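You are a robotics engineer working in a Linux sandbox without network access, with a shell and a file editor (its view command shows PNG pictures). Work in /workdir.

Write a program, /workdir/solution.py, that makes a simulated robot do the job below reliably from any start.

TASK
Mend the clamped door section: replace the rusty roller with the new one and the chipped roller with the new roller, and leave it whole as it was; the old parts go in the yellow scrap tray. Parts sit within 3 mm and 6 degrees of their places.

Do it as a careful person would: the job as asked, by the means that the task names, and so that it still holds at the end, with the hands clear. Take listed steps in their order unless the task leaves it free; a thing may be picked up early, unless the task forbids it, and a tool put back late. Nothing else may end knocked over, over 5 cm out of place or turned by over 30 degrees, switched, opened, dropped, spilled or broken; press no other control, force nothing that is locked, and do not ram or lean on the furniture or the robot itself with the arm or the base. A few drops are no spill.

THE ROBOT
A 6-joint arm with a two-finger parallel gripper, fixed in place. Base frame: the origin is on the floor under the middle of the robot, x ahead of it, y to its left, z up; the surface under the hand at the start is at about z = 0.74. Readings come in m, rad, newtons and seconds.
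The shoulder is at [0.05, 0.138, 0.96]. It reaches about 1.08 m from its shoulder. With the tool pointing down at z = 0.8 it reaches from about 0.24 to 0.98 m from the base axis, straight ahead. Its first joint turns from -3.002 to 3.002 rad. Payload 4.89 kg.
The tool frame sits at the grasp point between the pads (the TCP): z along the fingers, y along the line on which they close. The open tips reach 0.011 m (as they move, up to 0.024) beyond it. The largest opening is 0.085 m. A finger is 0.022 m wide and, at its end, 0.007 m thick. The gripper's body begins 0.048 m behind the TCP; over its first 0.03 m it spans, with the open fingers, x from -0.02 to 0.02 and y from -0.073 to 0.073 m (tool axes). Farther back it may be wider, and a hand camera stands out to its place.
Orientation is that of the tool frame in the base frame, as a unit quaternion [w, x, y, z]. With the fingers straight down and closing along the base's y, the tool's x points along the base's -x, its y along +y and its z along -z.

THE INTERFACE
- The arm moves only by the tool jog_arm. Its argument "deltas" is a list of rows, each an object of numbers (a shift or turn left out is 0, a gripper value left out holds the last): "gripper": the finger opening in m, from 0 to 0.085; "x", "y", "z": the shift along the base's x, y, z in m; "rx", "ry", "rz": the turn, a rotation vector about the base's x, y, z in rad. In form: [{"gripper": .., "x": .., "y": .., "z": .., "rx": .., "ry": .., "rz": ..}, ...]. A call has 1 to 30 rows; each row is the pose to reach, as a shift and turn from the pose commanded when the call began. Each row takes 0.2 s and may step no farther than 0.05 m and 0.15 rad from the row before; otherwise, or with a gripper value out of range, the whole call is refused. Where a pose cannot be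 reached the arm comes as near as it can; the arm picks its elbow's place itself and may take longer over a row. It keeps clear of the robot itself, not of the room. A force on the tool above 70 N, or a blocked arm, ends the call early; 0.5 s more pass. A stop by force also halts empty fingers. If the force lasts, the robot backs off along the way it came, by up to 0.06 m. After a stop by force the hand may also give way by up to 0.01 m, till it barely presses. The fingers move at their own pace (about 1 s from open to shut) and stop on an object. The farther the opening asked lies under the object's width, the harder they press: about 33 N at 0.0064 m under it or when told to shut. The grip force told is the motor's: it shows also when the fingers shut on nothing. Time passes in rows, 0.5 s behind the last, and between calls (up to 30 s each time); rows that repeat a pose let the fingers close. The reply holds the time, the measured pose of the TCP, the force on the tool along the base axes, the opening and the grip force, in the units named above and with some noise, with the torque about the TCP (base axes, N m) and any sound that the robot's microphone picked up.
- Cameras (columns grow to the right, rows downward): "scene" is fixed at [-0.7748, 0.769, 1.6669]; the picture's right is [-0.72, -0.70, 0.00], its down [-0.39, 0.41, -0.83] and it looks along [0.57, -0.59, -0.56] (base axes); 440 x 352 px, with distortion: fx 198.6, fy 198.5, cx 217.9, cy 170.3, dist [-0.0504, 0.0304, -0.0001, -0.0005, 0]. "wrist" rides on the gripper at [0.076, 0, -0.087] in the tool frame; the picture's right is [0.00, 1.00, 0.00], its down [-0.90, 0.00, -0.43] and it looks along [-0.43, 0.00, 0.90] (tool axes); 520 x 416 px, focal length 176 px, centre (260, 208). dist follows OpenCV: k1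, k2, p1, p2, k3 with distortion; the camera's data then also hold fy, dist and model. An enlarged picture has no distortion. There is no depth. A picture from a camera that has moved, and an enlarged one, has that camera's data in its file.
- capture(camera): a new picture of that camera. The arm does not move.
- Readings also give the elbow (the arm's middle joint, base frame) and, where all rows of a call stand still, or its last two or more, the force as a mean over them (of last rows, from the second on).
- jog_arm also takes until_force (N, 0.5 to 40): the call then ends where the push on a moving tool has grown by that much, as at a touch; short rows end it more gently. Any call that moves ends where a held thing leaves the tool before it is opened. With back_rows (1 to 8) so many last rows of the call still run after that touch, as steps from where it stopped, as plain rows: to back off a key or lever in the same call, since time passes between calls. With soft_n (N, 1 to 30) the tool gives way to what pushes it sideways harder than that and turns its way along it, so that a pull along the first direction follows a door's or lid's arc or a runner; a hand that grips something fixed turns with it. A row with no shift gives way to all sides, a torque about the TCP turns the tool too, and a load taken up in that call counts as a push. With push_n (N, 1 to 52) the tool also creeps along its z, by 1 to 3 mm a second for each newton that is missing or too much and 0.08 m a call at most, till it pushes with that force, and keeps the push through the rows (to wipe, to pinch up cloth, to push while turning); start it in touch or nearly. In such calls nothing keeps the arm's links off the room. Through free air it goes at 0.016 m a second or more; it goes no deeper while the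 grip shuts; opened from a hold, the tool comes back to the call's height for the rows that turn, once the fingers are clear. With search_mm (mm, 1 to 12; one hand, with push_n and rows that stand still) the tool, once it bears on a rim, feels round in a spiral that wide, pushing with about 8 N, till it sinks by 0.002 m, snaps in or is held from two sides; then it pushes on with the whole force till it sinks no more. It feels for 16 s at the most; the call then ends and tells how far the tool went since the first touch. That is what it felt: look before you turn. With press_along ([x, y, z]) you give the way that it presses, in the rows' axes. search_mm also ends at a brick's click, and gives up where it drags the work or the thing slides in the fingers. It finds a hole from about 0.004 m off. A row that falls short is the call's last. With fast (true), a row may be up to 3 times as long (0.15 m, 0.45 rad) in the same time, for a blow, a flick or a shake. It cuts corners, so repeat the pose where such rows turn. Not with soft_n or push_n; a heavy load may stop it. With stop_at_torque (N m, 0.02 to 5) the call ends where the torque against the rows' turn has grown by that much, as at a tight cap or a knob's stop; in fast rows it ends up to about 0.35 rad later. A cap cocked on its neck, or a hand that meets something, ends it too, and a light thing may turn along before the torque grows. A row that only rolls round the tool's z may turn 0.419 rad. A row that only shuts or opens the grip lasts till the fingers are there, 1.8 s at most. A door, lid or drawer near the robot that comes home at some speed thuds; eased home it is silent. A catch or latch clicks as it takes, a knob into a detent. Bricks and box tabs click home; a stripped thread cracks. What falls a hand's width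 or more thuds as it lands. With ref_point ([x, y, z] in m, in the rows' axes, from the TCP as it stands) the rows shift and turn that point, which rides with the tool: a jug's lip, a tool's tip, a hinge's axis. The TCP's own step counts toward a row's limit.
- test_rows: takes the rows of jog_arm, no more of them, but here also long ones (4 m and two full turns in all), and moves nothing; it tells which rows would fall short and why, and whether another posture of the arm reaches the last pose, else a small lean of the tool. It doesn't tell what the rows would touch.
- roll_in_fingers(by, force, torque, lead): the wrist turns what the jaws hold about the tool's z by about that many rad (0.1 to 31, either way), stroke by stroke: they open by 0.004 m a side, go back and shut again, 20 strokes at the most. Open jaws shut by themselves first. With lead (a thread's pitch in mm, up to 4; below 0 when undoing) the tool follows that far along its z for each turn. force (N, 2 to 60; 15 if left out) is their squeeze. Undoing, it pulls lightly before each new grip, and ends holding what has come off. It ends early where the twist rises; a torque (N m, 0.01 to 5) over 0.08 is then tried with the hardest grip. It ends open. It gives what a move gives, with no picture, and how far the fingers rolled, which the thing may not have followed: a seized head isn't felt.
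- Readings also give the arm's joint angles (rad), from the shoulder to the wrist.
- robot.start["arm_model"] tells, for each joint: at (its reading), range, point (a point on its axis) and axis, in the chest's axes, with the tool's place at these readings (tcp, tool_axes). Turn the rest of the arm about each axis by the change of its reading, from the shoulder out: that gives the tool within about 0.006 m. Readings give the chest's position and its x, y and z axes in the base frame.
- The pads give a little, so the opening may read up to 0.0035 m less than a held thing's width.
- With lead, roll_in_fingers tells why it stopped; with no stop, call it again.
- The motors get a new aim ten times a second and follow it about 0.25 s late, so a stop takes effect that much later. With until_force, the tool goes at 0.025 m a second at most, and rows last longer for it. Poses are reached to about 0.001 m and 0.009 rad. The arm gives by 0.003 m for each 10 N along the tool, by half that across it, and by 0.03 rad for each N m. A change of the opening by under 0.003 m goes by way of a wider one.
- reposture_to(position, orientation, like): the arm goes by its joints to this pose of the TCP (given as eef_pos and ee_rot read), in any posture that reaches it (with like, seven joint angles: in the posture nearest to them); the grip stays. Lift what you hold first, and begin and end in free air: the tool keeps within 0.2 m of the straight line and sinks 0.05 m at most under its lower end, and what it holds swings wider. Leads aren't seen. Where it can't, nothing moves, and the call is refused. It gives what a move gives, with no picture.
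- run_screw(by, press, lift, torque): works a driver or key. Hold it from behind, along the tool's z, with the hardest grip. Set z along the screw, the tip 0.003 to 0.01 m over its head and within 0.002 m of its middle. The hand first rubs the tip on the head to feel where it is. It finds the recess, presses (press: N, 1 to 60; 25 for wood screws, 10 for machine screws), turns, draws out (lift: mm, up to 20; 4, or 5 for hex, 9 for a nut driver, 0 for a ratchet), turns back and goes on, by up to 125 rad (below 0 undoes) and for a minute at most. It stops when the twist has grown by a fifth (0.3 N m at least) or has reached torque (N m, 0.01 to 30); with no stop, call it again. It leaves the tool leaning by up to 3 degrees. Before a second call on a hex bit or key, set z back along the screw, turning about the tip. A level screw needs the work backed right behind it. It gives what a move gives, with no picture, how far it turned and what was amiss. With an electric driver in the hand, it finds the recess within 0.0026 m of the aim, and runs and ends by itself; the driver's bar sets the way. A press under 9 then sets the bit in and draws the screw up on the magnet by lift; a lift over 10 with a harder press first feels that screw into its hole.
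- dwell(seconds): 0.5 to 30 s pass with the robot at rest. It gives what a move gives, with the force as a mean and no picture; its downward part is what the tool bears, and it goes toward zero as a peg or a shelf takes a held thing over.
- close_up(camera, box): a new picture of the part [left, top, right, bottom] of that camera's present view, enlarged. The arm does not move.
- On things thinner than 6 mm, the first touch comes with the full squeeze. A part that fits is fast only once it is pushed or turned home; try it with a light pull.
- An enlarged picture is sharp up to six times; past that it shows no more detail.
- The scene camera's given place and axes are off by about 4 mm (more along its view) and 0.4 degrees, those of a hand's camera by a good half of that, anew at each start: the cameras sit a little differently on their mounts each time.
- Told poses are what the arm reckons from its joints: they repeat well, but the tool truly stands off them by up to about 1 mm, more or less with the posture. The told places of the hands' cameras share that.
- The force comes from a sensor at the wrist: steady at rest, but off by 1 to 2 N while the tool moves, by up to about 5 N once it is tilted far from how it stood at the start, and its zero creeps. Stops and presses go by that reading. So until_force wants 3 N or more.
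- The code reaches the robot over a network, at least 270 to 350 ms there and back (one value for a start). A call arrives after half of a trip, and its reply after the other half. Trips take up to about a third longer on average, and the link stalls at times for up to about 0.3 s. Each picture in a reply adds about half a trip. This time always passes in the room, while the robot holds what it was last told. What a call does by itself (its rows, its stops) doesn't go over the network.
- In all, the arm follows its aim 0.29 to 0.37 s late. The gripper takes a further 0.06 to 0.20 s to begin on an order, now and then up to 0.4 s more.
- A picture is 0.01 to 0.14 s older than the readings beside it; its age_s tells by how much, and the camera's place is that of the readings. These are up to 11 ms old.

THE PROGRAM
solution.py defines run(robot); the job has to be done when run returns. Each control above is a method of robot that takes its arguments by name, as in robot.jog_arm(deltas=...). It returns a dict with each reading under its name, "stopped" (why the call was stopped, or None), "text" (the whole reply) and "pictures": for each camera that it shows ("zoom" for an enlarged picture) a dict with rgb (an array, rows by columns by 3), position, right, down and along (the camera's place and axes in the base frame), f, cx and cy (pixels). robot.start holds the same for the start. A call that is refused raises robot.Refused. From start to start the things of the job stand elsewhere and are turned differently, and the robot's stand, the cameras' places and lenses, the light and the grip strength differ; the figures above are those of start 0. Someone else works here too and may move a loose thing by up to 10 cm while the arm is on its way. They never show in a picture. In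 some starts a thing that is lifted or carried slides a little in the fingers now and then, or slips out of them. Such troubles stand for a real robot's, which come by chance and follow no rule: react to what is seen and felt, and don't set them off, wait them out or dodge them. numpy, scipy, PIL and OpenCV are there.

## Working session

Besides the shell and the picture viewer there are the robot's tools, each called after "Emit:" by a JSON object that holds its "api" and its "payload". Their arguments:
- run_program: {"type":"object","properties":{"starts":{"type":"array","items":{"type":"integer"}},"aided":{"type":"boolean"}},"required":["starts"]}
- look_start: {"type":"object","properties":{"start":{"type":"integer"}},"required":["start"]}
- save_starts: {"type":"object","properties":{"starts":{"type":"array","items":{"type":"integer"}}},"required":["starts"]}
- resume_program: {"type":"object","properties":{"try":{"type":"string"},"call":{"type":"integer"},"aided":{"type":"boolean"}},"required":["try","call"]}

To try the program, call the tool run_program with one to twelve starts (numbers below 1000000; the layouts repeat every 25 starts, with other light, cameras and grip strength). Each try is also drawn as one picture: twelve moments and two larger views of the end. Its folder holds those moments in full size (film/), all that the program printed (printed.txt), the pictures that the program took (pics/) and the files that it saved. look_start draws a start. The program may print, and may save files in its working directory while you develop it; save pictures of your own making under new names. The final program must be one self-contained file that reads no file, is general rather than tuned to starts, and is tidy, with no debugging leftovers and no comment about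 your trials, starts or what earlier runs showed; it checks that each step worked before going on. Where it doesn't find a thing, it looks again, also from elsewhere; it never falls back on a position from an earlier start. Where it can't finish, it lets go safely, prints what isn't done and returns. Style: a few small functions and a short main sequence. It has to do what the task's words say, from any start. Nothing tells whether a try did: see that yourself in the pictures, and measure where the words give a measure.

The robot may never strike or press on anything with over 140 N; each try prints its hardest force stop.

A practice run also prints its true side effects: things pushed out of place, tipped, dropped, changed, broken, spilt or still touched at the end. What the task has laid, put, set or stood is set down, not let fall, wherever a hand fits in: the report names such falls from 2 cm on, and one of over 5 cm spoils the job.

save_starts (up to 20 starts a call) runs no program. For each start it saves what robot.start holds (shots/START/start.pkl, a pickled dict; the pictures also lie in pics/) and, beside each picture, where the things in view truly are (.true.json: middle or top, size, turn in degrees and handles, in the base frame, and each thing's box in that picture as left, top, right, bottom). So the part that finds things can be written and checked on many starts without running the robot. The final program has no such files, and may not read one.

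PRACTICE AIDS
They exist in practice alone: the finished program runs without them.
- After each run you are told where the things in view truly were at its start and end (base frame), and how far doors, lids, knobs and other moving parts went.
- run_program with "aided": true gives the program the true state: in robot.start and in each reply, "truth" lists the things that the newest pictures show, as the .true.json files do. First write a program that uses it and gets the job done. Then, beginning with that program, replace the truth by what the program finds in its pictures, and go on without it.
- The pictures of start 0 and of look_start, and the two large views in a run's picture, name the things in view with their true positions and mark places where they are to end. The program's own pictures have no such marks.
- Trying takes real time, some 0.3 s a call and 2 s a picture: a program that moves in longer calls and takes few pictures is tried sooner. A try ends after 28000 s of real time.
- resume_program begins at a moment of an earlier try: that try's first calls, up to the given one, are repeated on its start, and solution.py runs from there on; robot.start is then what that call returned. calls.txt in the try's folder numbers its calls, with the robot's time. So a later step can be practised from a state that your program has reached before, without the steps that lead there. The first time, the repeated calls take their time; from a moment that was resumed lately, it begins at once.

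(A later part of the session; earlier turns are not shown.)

```bash
cd /workdir && cat job.py
```

```text
# ---------------------------------------------------------------- the parts
# A thing's pose is that of the middle of its top face. The door's x runs along it, its y into the pockets.

def spot(view, part, near, radius):
    """The pose of the nearest such part that a picture shows round a place, or None."""
    found = [best_fit(view, part.outline, [guess @ frame(y=k * part.cell) for k in (0, -2, 2)], 2 * part.cell, part.free)
             for guess in view.search(part.outline, near, radius, part.cell, part.turns, 6, part.spacing, part.where)]
    return min((pose for pose, share in found if share > part.share and part.test(view, pose)),
               key=lambda T: apart(T, near), default=None)


@dataclass(eq=False)
class Part:
    """A thing's shape and width in the fingers, how it is known in a picture, and where it was last seen or held.

    `home` is where it is first sought, in the door's frame; `upset` says that it has slipped or was missed since."""
    name: str
    size: tuple
    width: float = 0.0
    boxes: list = None
    outline: np.ndarray = None
    cell: float = 0.003
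    spacing: float = 0.05
    turns: object = None
    where: object = None
    share: float = 0.55
    test: object = lambda view, pose: True
    spot: object = spot
    free: tuple = (0, 1, 5)
    home: tuple = (0, 0)
    pose: np.ndarray = None
    view: View = None
    upset: bool = False

    @property
    def body(self):
        x, y, z = self.size
        return self.boxes or [[(-x / 2, x / 2), (-y / 2, y / 2), (-z, 0)]]

    @property
    def points(self):
        return np.vstack([cloud(*solid) for solid in self.body])


def yellow(colours, depth=1.5):
    red, green, blue = np.moveaxis(colours, -1, 0)
    return (green > depth * blue) & (red > 0.85 * green) & (red < 1.6 * green)


def brass_patches(plan):
    """Where a plan in millimetres shows a patch of brass as large as a rivet's head."""
    brass = yellow(plan, 1.95).astype(float)
    return (ndimage.uniform_filter(brass, 9) > 0.6) & (ndimage.uniform_filter(brass, 29) < 0.33)


def is_head(view, pose):
    """Brass with no brass round it."""
    around = yellow(view.colours(carry(pose, ring(0, 0, 0.013)[:, 0])))
    return yellow(view.tint(pose, 0, 0, 0.003)) and around.sum() < 0.2 * len(around)


def is_lying_rivet(view, pose):
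    return is_head(view, pose) and view.tint(pose, -0.02, 0, 0.0015).mean() > 0.55 * np.median(view.rgb)


def is_new_roller(view, pose):
    """Bare metal, with a dark rivet hole and a brass axle."""
    face, hole, axle = view.tint(pose, 0, 0, 0.02), view.tint(pose, 0, 0.0105, 0.0028), view.tint(pose, 0, -0.0135, 0.0015)
    warmth = (axle[0] / axle[2]) / (face[0] / face[2])
    return face.max() < 1.4 * face.min() and hole.sum() < 0.62 * face.sum() and 1.5 < warmth < 3


def is_worn_roller(view, pose, rusty):
    face, hole = view.tint(pose, 0, 0, 0.02), view.tint(pose, 0, 0.0105, 0.0028)
    return hole.sum() < 0.8 * face.sum() and (face[0] > 1.4 * face[2]) == rusty and not is_new_roller(view, pose)


def is_tray(view, pose):
    """Yellow inside the rim and none round it."""
    rings = box(0.112, 0.152, -0.012)[:, 0], box(0.17, 0.21, -0.015)[:, 0]
    inside, outside = (yellow(view.colours(carry(pose, points[points[:, 1] < 0.04]))) for points in rings)
    return inside.sum() > 0.8 * len(inside) and outside.sum() < 0.2 * len(outside)


def is_block(view, pose):
    """Wood with two dark holes."""
    face = view.tint(pose, 0, 0, 0.012)
    return face[0] > 1.2 * face[2] and all(view.tint(pose, x, 0, 0.0025).sum() < 0.7 * face.sum() for x in HOLES)


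def is_strip(view, pose):
    """An even grey band that stops at both ends."""
    before, left, middle, right, after = (view.tint(pose, x, 0, 0.005).mean() for x in (-0.215, -0.14, 0, 0.14, 0.215))
    steps = abs(np.log([left / middle, right / middle, left / before, right / after]))
    return middle > 0.5 * np.median(view.rgb) and steps[:2].max() < 0.3 and steps[2:].min() > 0.15


def shows_grooves(view, pose):
    groove, land = (view.colours(carry(pose, list(product(np.arange(-0.18, 0.18, 0.002), np.add(GROOVES, y), [0])))).sum(1)
                    for y in (0, 0.003))
    return len(groove) > 20 and np.percentile(groove, 80) < 0.9 * np.median(land)


HOLES = (-0.022, 0.022)
GROOVES = (-0.006, 0, 0.006)
HALF_ROUND = np.radians(range(-90, 90, 2))

NEW = Part("new roller", (0.052, 0.045, 0.019), 0.052, cell=0.0015, turns=np.radians(range(0, 360, 6)), test=is_new_roller,
           boxes=[[(-0.026, 0.026), (-0.0225, 0.0225), (-0.019, 0)], [(-0.012, 0.012), (-0.033, -0.0225), (-0.015, -0.004)]],
           outline=np.vstack([box(0.052, 0.045, corner=0.003),
                              ring(0, 0.0105, 0.0039, count=30), ring(0, -0.0135, 0.0035, count=16)]), home=(-0.25, 0.1))
RUSTY = replace(NEW, name="rusty roller", share=0.78, test=partial(is_worn_roller, rusty=True))
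CHIPPED = replace(RUSTY, name="chipped roller", test=partial(is_worn_roller, rusty=False))

RIVET = Part("rivet", (0.014, 0.014, 0.037), 0.014, cell=0.001, spacing=0.02, turns=[0], where=brass_patches,
             share=0.85, free=(0, 1), outline=ring(0, 0, 0.007, -0.005, 40))
# A lying rivet's pose is that of the middle of its head, with the shaft toward -x.
LYING_RIVET = replace(
    RIVET, name="fallen rivet", size=(0.064, 0.014, 0.0078), turns=np.radians(range(0, 360, 8)), free=(0, 1, 5),
    boxes=[[(-0.0055, 0.0055), (-0.007, 0.007), (-0.0078, 0.006)], [(-0.031, -0.0055), (-0.003, 0.003), (-0.007, -0.001)]],
    share=0.72, test=is_lying_rivet, outline=np.vstack([edge for s in (-1, 1) for edge in (
        line((0.0055, 0), (0.0055, s * 0.005), 0, 0.001), line((-0.0055, s * 0.007), (0.004, s * 0.007), 0, 0.001),
        line((-0.0055, s * 0.004), (-0.0055, s * 0.007), 0, 0.001),
        line((-0.029, s * 0.003), (-0.008, s * 0.003), -0.003, 0.001))]))

TRAY = Part("scrap tray", (0.124, 0.164, 0.03), spacing=0.12, turns=HALF_ROUND, test=is_tray, home=(0.3, 0),
            boxes=[[(x - 0.003, x + 0.003), (-0.083, 0.083), (-0.03, 0)] for x in (-0.06, 0.06)]
            + [[(-0.063, 0.063), (y - 0.003, y + 0.003), (-0.03, 0)] for y in (-0.08, 0.08)],
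            outline=box(0.124, 0.164, gap=0.005, corner=0.008))
BLOCK = Part("rivet block", (0.09, 0.044, 0.03), cell=0.0015, spacing=0.09, turns=HALF_ROUND[::2], test=is_block,
             outline=np.vstack([box(0.09, 0.044, gap=0.005, corner=0.004)] + [ring(x, 0, 0.004) for x in HOLES]),
             home=(-0.3, -0.05))

STRIP = Part("cover strip", (0.38, 0.024, 0.014), 0.024, turns=np.radians(range(-90, 90)), test=is_strip,
             outline=np.vstack([box(0.38, 0.024, gap=0.004, corner=0.004)]
                               + [line((x, -0.008), (x, 0.008), gap=0.0008) for x in (-0.19, 0.19)]))
GROOVED_STRIP = replace(STRIP, test=shows_grooves, outline=np.vstack([STRIP.outline] + [
    line((-0.184, y + side), (0.184, y + side), gap=0.008) for y in GROOVES for side in (-0.0007, 0.0007)]))

DOOR = Part("door section", (0.46, 0.06, 0.052), spacing=0.46, turns=np.radians(range(-20, 21)), free=(0, 1, 2, 5),
            outline=np.vstack([line((-0.23, -0.021), (0.23, -0.021), gap=0.006)] + [edge for s in (-1, 1) for edge in (
                line((s * 0.23, -0.021), (s * 0.23, 0.024), gap=0.002), line((s * 0.204, 0.024), (s * 0.23, 0.024)),
                line((s * 0.204, 0.024), (s * 0.204, 0.038), gap=0.002), line((s * 0.12, 0.038), (s * 0.204, 0.038)),
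                line((s * 0.067, 0.027), (s * 0.067, 0.07), 0.005), line((s * 0.093, 0.027), (s * 0.093, 0.07), 0.005))]))
DOOR_TOP = BENCH + DOOR.size[2]
# The height at which the hand and what it holds pass over the door.
CLEAR = DOOR_TOP + 0.06
# How far before the door things are carried along it.
LANE = -0.13
# The door with its clamps and their feet, as boxes.
DOOR_SOLIDS = ([[(-0.23, 0.23), (-0.021, 0.024), (-0.03, 0)], [(-0.204, 0.204), (-0.021, 0.038), (-0.03, 0)]]
               + [[(x - 0.013, x + 0.013), (0.027, 0.072), (-0.03, 0.013)] for x in (-0.08, 0.08)]
               + [[(x - 0.04, x + 0.04), (-0.018, 0.08), (-0.052, -0.03)] for x in (-0.08, 0.08)])
# The grain of the plans that tell where there is room.
CELL = 0.003
# The tool's pose on a part.
STRIP_GRIP = frame(z=0.012, yaw=np.pi / 2) @ DOWN
RIVET_GRIP = frame(z=0.0155) @ DOWN
WHEEL_GRIP = frame(0, -0.0235, 0.0045) @ DOWN


def fingertip(opening):
    """How far the fingers reach beyond the tool point."""
    return np.interp(opening, [0, 0.03, 0.052, 0.064, 0.085], [0.0244, 0.024, 0.0213, 0.019, 0.0115])


def fingers(opening):
    """Points of the fingers and their linkage in the tool frame."""
    y = opening / 2
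    return np.vstack([cloud((-0.011, 0.011), (s * y, s * (y + 0.012)), (-0.024, fingertip(opening))) for s in (-1, 1)]
                     + [cloud((-0.015, 0.015), (-y - 0.033, y + 0.033), (-0.09, -0.024), 0.01)])


def hand(opening):
    """Points of the fingers, what they close on, the hand's body and its camera."""
    return np.vstack([fingers(opening), cloud((-0.011, 0.011), (-opening / 2, opening / 2), [fingertip(opening)] * 2),
                      cloud((-0.054, 0.04), (-0.04, 0.04), (-0.2, -0.08), 0.02),
                      cloud((0.04, 0.098), (-0.015, 0.015), (-0.115, -0.08), 0.015)])


# ---------------------------------------------------------------- finding things

def look(arm, part, place, radius=0.22):
    """Follows up a part seen round a place till it has a picture from right above it; tells whether it got one."""
    for _ in range(3):
        if not arm.hover(place, BENCH + 0.3 - place[2, 3]):
            break
        view = arm.zoom(place, max(0.2, 0.55 * part.size[0]))
        pose = part.spot(view, part, place, radius)
        if pose is None:
            break
        if apart(pose, place) < 0.03:
            part.pose, part.view = pose, view
            return True
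        place = level(pose, place[2, 3], heading(place))
    return False


def solids(site, but=None):
    """What is known to stand on the bench, as (pose, box) pairs."""
    things = [part for part in site.things if part.pose is not None and not part.upset and part is not but]
    return [(site.door, solid) for solid in DOOR_SOLIDS] + [(part.pose, solid) for part in things for solid in part.body]


def ground(site, part):
    """The height of what lies under a part's middle."""
    tops = [BENCH]
    for pose, (xs, ys, zs) in solids(site, part):
        x, y, _ = carry(inv(pose), part.pose[:3, 3])
        if min(x - xs[0], xs[1] - x, y - ys[0], ys[1] - y) > 0.004:
            tops.append(pose[2, 3] + zs[1])
    return max(tops)


def locate(arm, site, *guises):
    """Looks for a part where it was last, on the door, then all over the bench; gives the guise in which it is found."""
    sought = guises[0]
    last = site.door @ frame(*sought.home) if sought.pose is None else sought.pose
    x = carry(inv(site.door), last[:3, 3])[0]
    places = [(level(last, BENCH), 0.12 if sought.upset else 0.22), (site.door @ frame(np.clip(x, -0.15, 0.15)), 0.22)]
    if sought.upset and site.block.pose is not None:
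        places.append((site.block.pose, 0.05))
    for grid in (product((-0.33, 0, 0.33), (0.12, -0.18)), product((-0.5, -0.17, 0.17, 0.5), (0.2, -0.05))):
        places += [(T, 0.22) for T in sorted((level(site.door @ frame(*xy), BENCH) for xy in grid), key=partial(apart, last))]
    arm.rise(CLEAR + 0.04)
    for (place, radius), part in product(places, guises):
        for _ in range(2):
            if not look(arm, part, level(place, place[2, 3] + part.size[2], heading(site.door)), radius):
                break
            if abs(ground(site, part) - place[2, 3]) < 0.002:
                return part
            place, radius = level(part.pose, ground(site, part)), 0.03
    sought.pose, sought.upset = last, True
    raise Miss(f"no {sought.name} was found")


def find_door(arm):
    """Sweeps the bench for the door section; gives its rough pose."""
    door, whole = replace(DOOR), np.vstack([DOOR.outline, STRIP.outline + [(0, 0, STRIP.size[2]), (0, 0, 0)]])
    x, y, _ = arm.pose[:3, 3] - arm.root
    arm.rise(BENCH + 0.3)
    for bearing in sorted((-1.0, -0.5, 0, 0.5, 1.0), key=lambda bearing: abs(bearing - np.arctan2(y, x))):
        front = frame(*arm.root[:2], 0, bearing - np.pi / 2)
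        arm.move(front @ frame(0, 0.5, BENCH + 0.41, roll=0.35) @ DOWN, gripper=0.085)
        plane = front @ frame(0, 0.65, DOOR_TOP)
        if look(arm, door, arm.zoom(plane, 1).search(whole, plane, 0.45, 0.005, HALF_ROUND)[0]):
            return level(door.pose, DOOR_TOP)
    raise Miss("the door section was not found")


def calibrate(arm, block):
    """Finds how the camera sits on its mount from three views of the rivet block; gives the block's pose."""
    holes = [(x, 0, 0) for x in HOLES]
    pictures, seen = [], []
    for turn, height in ((0, 0.1), (1.5, 0.1), (-1.5, 0.06)):
        arm.hover(block @ frame(yaw=turn), height)
        view = arm.zoom(block, 0.05)
        pose = view.search(BLOCK.outline, block, 0.03, 0.001, np.radians([-4, 0, 4]))[0]
        pose, _ = fit([view], BLOCK.outline, pose, 0.003, (0, 1, 2, 5))
        pictures.append(view.picture)
        seen.append(view.pixel(carry(pose, holes)))

    def misses(x):
        points = carry(block @ frame(x[6], x[7], 0, x[8]), holes)
        pixels = [View(picture, nudge(x)).pixel(points) for picture in pictures]
        return np.r_[np.ravel(pixels) - np.ravel(seen), x[:3] / 0.005, x[3:6] / 0.008]

    result = least_squares(misses, np.zeros(9), x_scale=1e-3)
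    if abs(result.fun).max() > 4:
        raise Miss("the views of the rivet block disagree")
    arm.correction = nudge(result.x)
    return block @ frame(*result.x[6:8], 0, result.x[8])


def spot_end(view, part, guess, x):
    """Where the point at x along the strip or the door is in a close picture."""
    outline = part.outline - [(x, 0, 0), (0, 0, 0)]
    outline = outline[abs(outline[:, 0, 0]) < 0.06]
    pose, _ = best_fit(view, outline, view.search(outline, guess @ frame(x), 0.016, 0.0004, [0], 8, 0.003), 0.0012)
    return pose[:3, 3]


def measure(arm, part, guess):
    """The exact pose of the strip or the door, and the close pictures of its ends from which it comes."""
    arm.rise(CLEAR + 0.04)
    views = {}
    for x in sorted((-0.18, 0.18), key=lambda x: apart(guess @ frame(x), arm.pose)):
        arm.hover(guess @ frame(x), 0.1)
        views[x] = arm.zoom(guess @ frame(x), 0.06)
    left, right = (spot_end(views[x], part, guess, x) for x in sorted(views))
    pose, share = fit(views.values(), part.outline, frame(*(left + right) / 2, np.arctan2(*(right - left)[1::-1])), 0.0012)
    whole = share > 0.7 and abs(np.linalg.norm(right - left) - 0.36) < 0.004
    if not whole or not all(part.test(view, pose) for view in views.values()):
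        raise Miss(f"the {part.name} does not lie as it should")
    return pose, list(views.values())


def recheck(arm, part):
    """A last look at a small part from just above it."""
< truncated lines 302-440 >
...al[2, 3])) @ goal, gripper)
    arm.go(goal)


def ferry(arm, site, pose, height=CLEAR):
    """Carries the load toward a pose by way of the bench before the door, where a fall does least harm."""
    for tool in (arm.aim, pose @ inv(arm.hold)):
        y = (inv(site.door) @ tool @ arm.hold)[1, 3]
        arm.go(frame(*(LANE - y) * site.door[:2, 1], height - tool[2, 3]) @ tool)


def take(arm, part, grip, last_look=False, opening=None):
    """Comes down on a part and grips it; with an opening given, its width in the fingers is not known."""
    part.upset = True
    travel(arm, part.pose @ grip @ frame(z=-0.035 if last_look else -0.06), gripper=opening or part.width + PLAY)
    if last_look:
        recheck(arm, part)
        arm.go(part.pose @ grip @ frame(z=-0.03))
    arm.feel(part.pose @ grip, 6, 0.003)
    if apart(arm.pose, part.pose @ grip) > 0.006:
        raise Miss(f"the fingers met something on their way to the {part.name}")
    arm.grip(0)
    if arm.width < 0.002 or (not opening and abs(arm.width - part.width) > 0.005):
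        raise Miss(f"the {part.name} is not in the fingers")
    # The fingers centre and square the part between them; what it is off by along their faces stays.
    off = inv(arm.pose) @ part.pose @ grip
    arm.load, arm.hold = part, nudge([off[0, 3], 0, off[2, 3], 0, rotvec(off)[1], 0]) @ inv(grip)
    part.upset = False


def pull(arm, goal, step):
    """Draws the load out of its seat, and lets go of it if it is stuck."""
    if arm.feel(goal, 35, step):
        name = arm.load.name
        arm.release()
        raise Miss(f"the {name} is stuck")


def set_down(arm, pose):
    """Lowers the load to a pose till it bears on something, and lets go."""
    goal = pose @ inv(arm.hold)
    travel(arm, frame(z=0.025) @ goal)
    if not arm.feel(frame(z=-0.012) @ goal, 3, 0.0015):
        raise Miss(f"the {arm.load.name} found nothing to rest on")
    arm.release()
    arm.go(arm.aim @ frame(z=-0.02))
    arm.rise(CLEAR)


def grip_strip(arm, site, doubt=0.0):
    """Grips the strip's middle; close before the door, the hand keeps as far off it as the open fingers need."""
    y = (inv(site.door) @ site.strip.pose)[1, 3]
    if -0.061 - doubt < y < -0.04:
        site.strip.pose = frame(*(-0.061 - doubt - y) * site.door[:3, 1]) @ site.strip.pose
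    take(arm, site.strip, STRIP_GRIP, opening=doubt and STRIP.width + PLAY + 2 * doubt)


def relocate_strip(arm, site):
    locate(arm, site, site.strip)


def lay_strip_flat(arm, site):
    """Brings a fallen strip to its parking place, and tips it over if it is on its side."""
    grip_strip(arm, site, 0.007)
    on_side = arm.width < 0.019
    set_down(arm, site.parking)
    if on_side:
        upright = replace(site.strip, pose=site.parking @ frame(z=0.01))
        take(arm, upright, frame(z=0.004) @ STRIP_GRIP, opening=0.034)
        set_down(arm, site.parking @ frame(z=0.008, roll=-0.8))
    site.strip.pose = site.parking


def flip_strip(arm, site):
    """Hangs the strip from one end, lays it on its other face as it pivots between the pads, and swaps its ends back."""
    def by_end(x, z, lean):
        return frame(x, 0, z, pitch=lean) @ frame(z=0.012) @ STRIP_GRIP

    take(arm, site.strip, by_end(-0.165, -0.005, -0.7), opening=0.044)
    arm.rise(BENCH + 0.42)
    for lean in np.linspace(-0.7, 1.05, 8):
        arm.go(site.parking @ by_end(-0.185, 0.39, lean))
    for slope in np.linspace(0.2, 1.5, 11):
        x, z = 0.36 * np.sin(slope) + 0.04 * slope - 0.25, 0.36 * np.cos(slope) - 0.014
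        arm.go(site.parking @ by_end(x, z, min(1.05, 2 * np.cos(slope))))
    arm.feel(frame(z=-0.03) @ arm.aim, 5)
    arm.release()
    site.strip.pose = site.parking
    grip_strip(arm, site, 0.007)
    set_down(arm, site.parking @ frame(yaw=np.pi))
    site.strip.pose = site.parking


def find_strip(arm, site):
    """Measures the loose strip; one that is not in its place with the grooves up is sought and put right."""
    for remedy in (relocate_strip, lay_strip_flat, flip_strip, None):
        try:
            guess = level(site.strip.pose, ground(site, site.strip) + STRIP.size[2])
            site.strip.pose, _ = measure(arm, GROOVED_STRIP, guess)
            return
        except Miss:
            if remedy is None:
                raise
            remedy(arm, site)


def take_strip(arm, site):
    if apart(site.strip.pose, site.strip_seat) > 0.002:
        find_strip(arm, site)
    grip_strip(arm, site)
    pull(arm, frame(z=0.02) @ arm.aim, 0.003)


def lay_ready(arm, site, part, x, turns):
    """Takes a loose part where the fingers have room, draws it clear and lays it on free bench; one on edge is laid over."""
    clearance = elbow_room(part.view, site, part.pose, 0.2, part)
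    # Each attempt asks for another margin, so that a grip that has failed is not all that is tried.
    tool, points, _, opening = roomiest(arm, clearance, loose_grips(part), (0.012, 0.004, 0.008, 0.002)[site.attempt % 4])
    if clearance(carry(tool, points)) < -0.004:
        raise Miss(f"there is no room for the fingers at the {part.name}")
    grip, tipped = inv(part.pose) @ tool, np.eye(4)
    points = np.vstack([points, carry(inv(grip), part.points[::7])])
    ways_out = [(frame(far * np.cos(turn), far * np.sin(turn), 0.003) @ tool, points, 0.15 * far)
                for far in (0, 0.035) for turn in np.radians(range(0, 360, 30))]
    way_out = roomiest(arm, clearance, ways_out, 0.03 * part.upset)[0] @ inv(tool)
    if part.name != LYING_RIVET.name and opening < 0.06:
        grip, tipped, turns = frame(z=0.022) @ grip, frame(z=-0.012, roll=0.8) @ frame(z=0.019), (0,)
    place = free_place(arm, site, part, tipped @ grip, (x, LANE), turns) @ tipped
    arm.go(frame(z=0.1) @ part.pose @ grip @ frame(z=-0.06), opening)
    take(arm, part, grip, not part.upset, opening)
    pull(arm, way_out @ arm.aim, 0.003)
    pull(arm, frame(z=0.02) @ arm.aim, 0.004)
    arm.rise(CLEAR)
    ferry(arm, site, place)
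    set_down(arm, place)


def take_loose_roller(arm, site, roller, pocket):
    """Takes a roller by its wheel end; one that lies elsewhere or askew is first laid before the pocket."""
    x = (inv(site.door) @ pocket)[0, 3]
    for _ in range(5):
        stray = replace(roller, boxes=None, spot=partial(spot_stray, site, arm.losses + [roller.pose]))
        found = locate(arm, site, roller, *[stray] * roller.upset)
        off, tool = inv(pocket) @ found.pose, found.pose @ WHEEL_GRIP
        if not roller.upset and abs(off[0, 3]) < 0.2 and off[1, 3] < 0 and abs(heading(off)) < 0.9 and arm.reaches(tool):
            if elbow_room(roller.view, site, roller.pose, 0.16, roller)(carry(tool, fingers(roller.width + PLAY))) > 0.003:
                return take(arm, roller, WHEEL_GRIP, last_look=True)
        try:
            lay_ready(arm, site, found, x, (0, -0.8, 0.8, -1.6, 1.6))
        finally:
            roller.pose = found.pose
    raise Miss(f"the {roller.name} could not be laid ready")


def take_fallen_rivet(arm, site, rivet):
    """Takes a standing rivet as it is and a lying one at a slant, to stand it up; if need be it goes to free bench first."""
    def is_lost_one(test, margin, view, pose):
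        others = [end.rivet.pose for end in site.ends if end.rivet is not rivet]
        return test(view, pose) and close_to(pose, arm.losses + [lying.pose], 0.3) and not close_to(pose, others, margin)

    grip = frame(pitch=0.7) @ frame(-0.006, 0, 0.0188, -np.pi / 2) @ DOWN
    lying = replace(LYING_RIVET, pose=rivet.pose, test=partial(is_lost_one, is_lying_rivet, 0.008), upset=True)
    standing = replace(RIVET, test=partial(is_lost_one, is_head, 0.027))
    for _ in range(4):
        found = locate(arm, site, lying, standing)
        rivet.pose, rivet.upset, lying.upset = found.pose, True, True
        if found is standing:
            return take(arm, rivet, RIVET_GRIP)
        clearance, tool = elbow_room(lying.view, site, lying.pose, 0.2, lying), lying.pose @ grip
        if arm.reaches(tool, frame(z=0.12) @ tool) and clearance(carry(tool, hand(rivet.width + PLAY))) > 0.003:
            take(arm, lying, grip)
            arm.load, arm.hold = rivet, arm.hold @ frame(0.0055, 0, 0.0009, pitch=np.radians(81)) @ frame(yaw=-np.pi / 2)
            return arm.rise(CLEAR)
        lay_ready(arm, site, lying, np.clip((inv(site.door) @ lying.pose)[0, 3], -0.1, 0.1), (0, np.pi))
    raise Miss("the rivet could not be laid ready")


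def find_rivet(arm, site, end):
    """The hole that a rivet is in; one that has fallen is stood in the block."""
    for hole in sorted((end.rivet_seat, site.stand), key=lambda hole: apart(hole, end.rivet.pose)):
        if apart(hole, end.rivet.pose) < 0.003 and not end.rivet.upset:
            return hole
        arm.rise(CLEAR + 0.04)
        if arm.hover(hole, 0.1) and yellow(arm.zoom(hole, 0.04).tint(hole, 0, 0, 0.004), 1.9):
            return hole
    take_fallen_rivet(arm, site, end.rivet)
    let_go(arm, site)
    return site.stand


def draw_rivet(arm, rivet, hole):
    rivet.pose = hole
    take(arm, rivet, RIVET_GRIP)
    pull(arm, frame(z=0.03) @ arm.aim, 0.004)


def push_rivet(arm, site, hole, force):
    if apart(level(arm.load.pose, hole[2, 3]), hole) > 0.02:
        ferry(arm, site, hole, CLEAR + 0.015)
    travel(arm, frame(z=0.034) @ hole @ inv(arm.hold), CLEAR + 0.015)
    if not arm.push_in(hole, DOWNWARD, force, 0.013):
        raise Miss("the rivet did not go into its hole")


def let_go(arm, site):
    """Puts down safely what is still held."""
    if not arm.load:
        return
    if arm.load.name == RIVET.name:
        push_rivet(arm, site, site.stand, 5)
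        arm.release()
    elif arm.load.name == STRIP.name:
        set_down(arm, site.parking)
    else:
        set_down(arm, free_place(arm, site, arm.load, inv(arm.hold), ((inv(site.door) @ arm.pose)[0, 3], LANE)))


# ---------------------------------------------------------------- the steps
# Each step can be begun again after a miss, with or without its part in the fingers.

def survey(arm, site):
    """Finds the door, the rivet block, a parking place for the strip and the rusty end."""
    site.door = find_door(arm)
    site.block.pose = calibrate(arm, locate(arm, site, site.block).pose)
    site.stand = site.block.pose @ frame(HOLES[1], 0, 0.011)
    site.door, views = measure(arm, DOOR, site.door)
    site.strip.pose = site.strip_seat = site.door @ frame(z=0.014)

    def redness(pocket):
        red, green, _ = min(views, key=lambda view: apart(view.camera, pocket)).tint(pocket, 0, -0.0165, 0.004)
        return red / green

    pockets = sorted((site.door @ frame(x, -0.0105, -0.005) for x in (-0.165, 0.165)), key=redness, reverse=True)
    for end, pocket in zip(site.ends, pockets):
        end.pocket, end.rivet_seat = pocket, pocket @ frame(0, 0.0105, 0.016)
        end.worn.pose, end.rivet.pose = pocket, end.rivet_seat
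    site.parking = free_place(arm, site, STRIP, STRIP_GRIP, (0, -0.26))


def park_strip(arm, site):
    if not arm.load:
        take_strip(arm, site)
    set_down(arm, site.parking)


def park_rivet(arm, site, end):
    let_go(arm, site)
    if find_rivet(arm, site, end) is end.rivet_seat:
        draw_rivet(arm, end.rivet, end.rivet_seat)
        let_go(arm, site)


def scrap_roller(arm, site, end):
    place = tray_place(arm, site)
    if not arm.load and apart(end.worn.pose, end.pocket) < 0.025:
        take(arm, end.worn, WHEEL_GRIP)
        pull(arm, end.pocket @ frame(y=-0.045) @ inv(arm.hold), 0.003)
    elif not arm.load:
        take_loose_roller(arm, site, end.worn, end.pocket)
        arm.rise(CLEAR)
    ferry(arm, site, place)
    travel(arm, frame(z=0.08) @ place @ inv(arm.hold))
    tray = site.tray.pose
    if not is_tray(arm.zoom(tray, 0.2), tray):
        raise Miss("the scrap tray has moved")
    set_down(arm, place)
    view = locate(arm, site, site.tray).view
    if covered(view, site.tray.pose @ inv(tray) @ level(place, tray[2, 3] - 0.007)) < 0.4:
        raise Miss(f"the {end.worn.name} is not in the tray")


def insert_roller(arm, site, end):
    let_go(arm, site)
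    take_loose_roller(arm, site, end.new, end.pocket)
    gripped = seen_hold(arm)
    seat = end.pocket @ frame(z=0.0008)
    mouth = seat @ frame(y=-0.04) @ inv(arm.hold)
    travel(arm, mouth, mouth[2, 3] + 0.004)
    if apart(seen_hold(arm), gripped) > 0.001:
        raise Miss("the new roller has slid in the fingers")
    if not arm.push_in(seat, seat[:3, 1], 6, 0.003):
        arm.go(mouth)
        raise Miss("the new roller did not go into its pocket")
    arm.release()


def refit_rivet(arm, site, end):
    let_go(arm, site)
    draw_rivet(arm, end.rivet, find_rivet(arm, site, end))
    push_rivet(arm, site, end.rivet_seat, 20)
    if not arm.snapped:
        raise Miss("the rivet did not snap home")
    arm.release()


def refit_strip(arm, site):
    let_go(arm, site)
    take_strip(arm, site)
    for turn in (0, 0.007, -0.007):
        seat = site.strip_seat @ frame(yaw=turn)
        travel(arm, frame(z=0.02) @ seat @ inv(arm.hold))
        if arm.push_in(seat, DOWNWARD, 12, 0.005) and arm.snapped:
            break
    else:
        raise Miss("the cover strip did not snap home")
    arm.release()
    site.strip.pose, _ = measure(arm, GROOVED_STRIP, site.strip_seat)
    if apart(site.strip.pose, site.strip_seat) > 0.002:
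        raise Miss("the cover strip sits askew")


def withdraw(arm, site):
    let_go(arm, site)
    arm.rise(BENCH + 0.3)


def insist(arm, site, step, *arguments):
    """Tries a step till it works, a few times at most; tells whether it did."""
    for site.attempt in range(10):
        try:
            if site.attempt:
                if not arm.load:
                    arm.release()
                arm.rise(CLEAR)
            step(arm, site, *arguments)
            return True
        except (Miss, arm.robot.Refused) as miss:
            print(f"Miss: {miss}")
    return False


def run(robot):
    arm = Arm(robot)
    ends = [SimpleNamespace(worn=replace(worn), new=replace(NEW), rivet=replace(RIVET)) for worn in (RUSTY, CHIPPED)]
    site = SimpleNamespace(ends=ends, strip=replace(STRIP), tray=replace(TRAY), block=replace(BLOCK))
    site.things = [site.strip, site.tray, site.block] + [part for end in ends for part in (end.worn, end.new, end.rivet)]
    steps = [("find the door section", survey), ("take off the cover strip", park_strip)]
    for end in ends:
        steps += [(f"draw the {end.worn.name}'s rivet", park_rivet, end),
                  (f"put the {end.worn.name} in the tray", scrap_roller, end),
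                  ("slide a new roller in", insert_roller, end),
                  ("push its rivet home", refit_rivet, end)]
    steps.append(("put the cover strip back", refit_strip))
    while steps and insist(arm, site, *steps[0][1:]):
        steps.pop(0)
    insist(arm, site, withdraw)
    print("Not done: " + "; ".join(step[0] for step in steps) if steps else "The door section is mended.")
```

```bash
cd /workdir && sed -n 298,445p job.py
```

```text
def recheck(arm, part):
    """A last look at a small part from just above it."""
    view = arm.zoom(part.pose, 0.7 * part.size[0])
    pose, share = fit([view], part.outline, part.pose, 0.003, part.free)
    if share < 0.5 or not part.test(view, pose):
        raise Miss(f"the {part.name} is not where it was")
    part.pose = pose


def seen_hold(arm):
    """The load's pose in the tool frame, as the camera sees it."""
    pose, _ = fit([arm.zoom(arm.load.pose, 0.04)], arm.load.outline, arm.load.pose, 0.003)
    return inv(arm.pose) @ pose


# ---------------------------------------------------------------- room for the hand

def strange_edges(view, plane, radius, known, margin):
    """A plan of how sharp a picture's edges are, but for those within a margin of the known solids."""
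    image, ticks = view.plan(plane, radius, CELL)
    image = cv2.GaussianBlur(np.log(image + 20), (0, 0), 0.6)
    slope = np.nan_to_num(np.hypot(*(np.linalg.norm(d, axis=2) for d in np.gradient(image, axis=(0, 1)))), nan=1)
    unknown = np.ones(slope.shape, np.uint8)
    eye = carry(inv(plane), view.camera[:3, 3])
    for pose, solid in known:
        rays = carry(inv(plane) @ pose, list(product(*solid))) - eye
        shade = eye[:2] - rays[:, :2] * eye[2] / rays[:, 2:]
        cv2.fillConvexPoly(unknown, cv2.convexHull(np.round((shade - ticks[0]) / CELL).astype(np.int32)), 0)
    return slope * (CELL * ndimage.distance_transform_edt(unknown) > margin), ticks


def spot_stray(site, losses, view, part, near, radius):
    """The nearest patch of a roller's size that nothing accounts for, close to where one was lost; notes its size."""
    slope, ticks = strange_edges(view, near, 0.25, solids(site), 0.007)
    edges = slope > 0.1
    labels, count = ndimage.label(ndimage.binary_dilation(edges, iterations=2))
    patches = []
    for label in range(1, count + 1):
        (x, y), sides, turn = cv2.minAreaRect(ticks[np.argwhere(edges & (labels == label))[:, ::-1]].astype(np.float32))
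        pose = near @ frame(x, y, 0, np.radians(turn + 90 * np.argmax(sides)))
        if 0.038 < max(sides) < 0.085 and min(sides) > 0.01 and max(abs(x), abs(y)) < radius:
            patches.append((pose, np.sort(sides)[::-1] - CELL))
    for pose, sides in sorted(patches, key=lambda patch: apart(patch[0], near)):
        others = (kind for kind in (NEW, RUSTY, CHIPPED) if kind.name != part.name)
        if close_to(pose, losses, 0.2) and all(spot(view, kind, pose, 0.02) is None for kind in others):
            part.size = (*sides, part.size[2])
            return pose


def elbow_room(view, site, middle, radius, part):
    """From a picture, a function that tells how far some points stay from all that stands round a place but a part.

    Whatever is neither known nor bare bench is taken for a steep hill."""
    plane, others = level(middle, BENCH, heading(site.door)), solids(site, part)
    own = [(part.pose, solid) for solid in part.body if view is part.view]
    slope, ticks = strange_edges(view, plane, radius, others + own, 0.0145)
    # Soft shadows have no sharp edge in them.
    edges = ndimage.binary_propagation(slope > 0.12, np.ones((3, 3)), slope > 0.05)
    labels, _ = ndimage.label(ndimage.binary_opening(~edges, iterations=2))
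    central = labels[np.hypot(*np.meshgrid(ticks, ticks)) < radius / 2]
    bare = labels == np.bincount(central[central > 0], minlength=1).argmax()
    beside = CELL * (ndimage.distance_transform_edt(bare) - ndimage.distance_transform_edt(~bare))
    frames, boxes = np.array([inv(pose) for pose, _ in others]), np.array([solid for _, solid in others])

    def clearance(points):
        x, y, z = carry(inv(plane), points).T
        side = ndimage.map_coordinates(beside, (np.array([y, x]) - ticks[0]) / CELL, order=1, mode="nearest")
        local = frames[:, :3, :3] @ points.T + frames[:, :3, 3:]
        gaps = np.maximum(boxes[..., :1] - local, local - boxes[..., 1:]).max(1)
        return min(gaps.min(), np.maximum(side, side + (z - 0.02) / 3).min())
    return clearance


def roomiest(arm, clearance, options, enough):
    """Of (tool pose, points on the tool, cost, ...), the option in reach that leaves the points most room for its cost."""
    def merit(option):
        T, points, cost, *_ = option
        room = clearance(carry(T, points))
        return min(room, enough) + 4 * min(room, enough / 4) - cost - 0.0003 * abs(arm.posture(T)[1])

    options = [option for option in options if arm.reaches(option[0], frame(z=0.16) @ option[0])]
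    if not options:
        raise Miss("the place is out of reach")
    return max(options, key=merit)


def free_place(arm, site, part, grip, wish, turns=(0,)):
    """A pose for a part on bare bench before the door, near the wished place."""
    middle = level(site.door @ frame(wish[0] / 2, -0.18), BENCH + part.size[2])
    arm.rise(CLEAR + 0.04)
    arm.hover(middle, 0.28)
    clearance = elbow_room(arm.zoom(middle, 0.3), site, middle, 0.36, part)
    points = np.vstack([fingers(0.07), carry(inv(grip), part.points[::7])])
    options = [(level(site.door @ frame(x, y, 0, turn), middle[2, 3]) @ grip, points,
                0.05 * np.hypot(x - wish[0], y - wish[1]) + 0.005 * abs(turn))
               for x in np.arange(-0.24, 0.25, 0.03) for y in np.arange(-0.29, -0.08, 0.02) for turn in turns]
    return roomiest(arm, clearance, options, 0.035)[0] @ inv(grip)


def loose_grips(part):
    """The ways to grip a loose part, each as tool pose, points on the tool, cost and opening."""
    points = part.points
    for turn in np.radians(range(0, 360, 15)):
        x, y, _ = carry(frame(yaw=-turn), points).T
        opening = min(0.085, np.ptp(x) + PLAY * (1.5 if part.upset else 1))
        on_tool, tip = hand(opening), fingertip(np.ptp(x))
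        for shift, lean in product(np.linspace(y.min() - 0.004, y.max() + 0.004, 9), np.arange(-0.6, 0.61, 0.15)):
            grip = frame(yaw=turn) @ frame((x.min() + x.max()) / 2, shift, 0.011 * abs(lean) - 0.8 * part.size[2], roll=lean)
            grip = grip @ frame(z=tip) @ DOWN
            aside, _, deep = carry(inv(grip), points).T
            bite = np.minimum(0.011 - abs(aside), tip - deep)
            if bite.max() > 0.002 and opening > np.ptp(x) + 0.006:
                hold = 0.8 * np.ptp(x) - 0.5 * np.ptp(x[bite > 0.002]) + 0.015 * np.exp(-bite.max() / 0.004)
                slant = 0.005 * abs(lean) + 0.006 * abs(np.sin(2 * turn))
                yield part.pose @ grip, on_tool, hold + slant + 0.08 * abs(shift - y.mean()), opening


def covered(view, pose):
    """How much of the tray's floor under a roller's pose is hidden by something."""
    points = carry(pose, cloud((-0.02, 0.02), (-0.02, 0.02), (-0.008, -0.008)))
    return 1 - yellow(view.colours(points)).sum() / len(points)


def tray_place(arm, site):
    """A pose in the free half of the tray, tipped up as far as the arm's reach asks for."""
    view = locate(arm, site, site.tray).view
    flat = min((site.tray.pose @ frame(0, y, -0.007) for y in (0.033, -0.031)), key=lambda T: max(covered(view, T), 0.2))
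    heel = frame(0, -0.0225, -0.019)
    for lean in np.arange(0, 0.9, 0.05):
        pose = flat @ heel @ frame(roll=lean) @ inv(heel)
        if arm.reaches(pose @ WHEEL_GRIP, frame(z=0.09) @ pose @ WHEEL_GRIP):
            return pose
    raise Miss("the scrap tray is out of reach")


# ---------------------------------------------------------------- handling

def travel(arm, goal, height=CLEAR, gripper=None):
    """Goes up, over at that height, and down to a pose."""
    arm.rise(height)
    arm.go(frame(z=max(0, height - goal[2, 3])) @ goal, gripper)
    arm.go(goal)


def ferry(arm, site, pose, height=CLEAR):
    """Carries the load toward a pose by way of the bench before the door, where a fall does least harm."""
```

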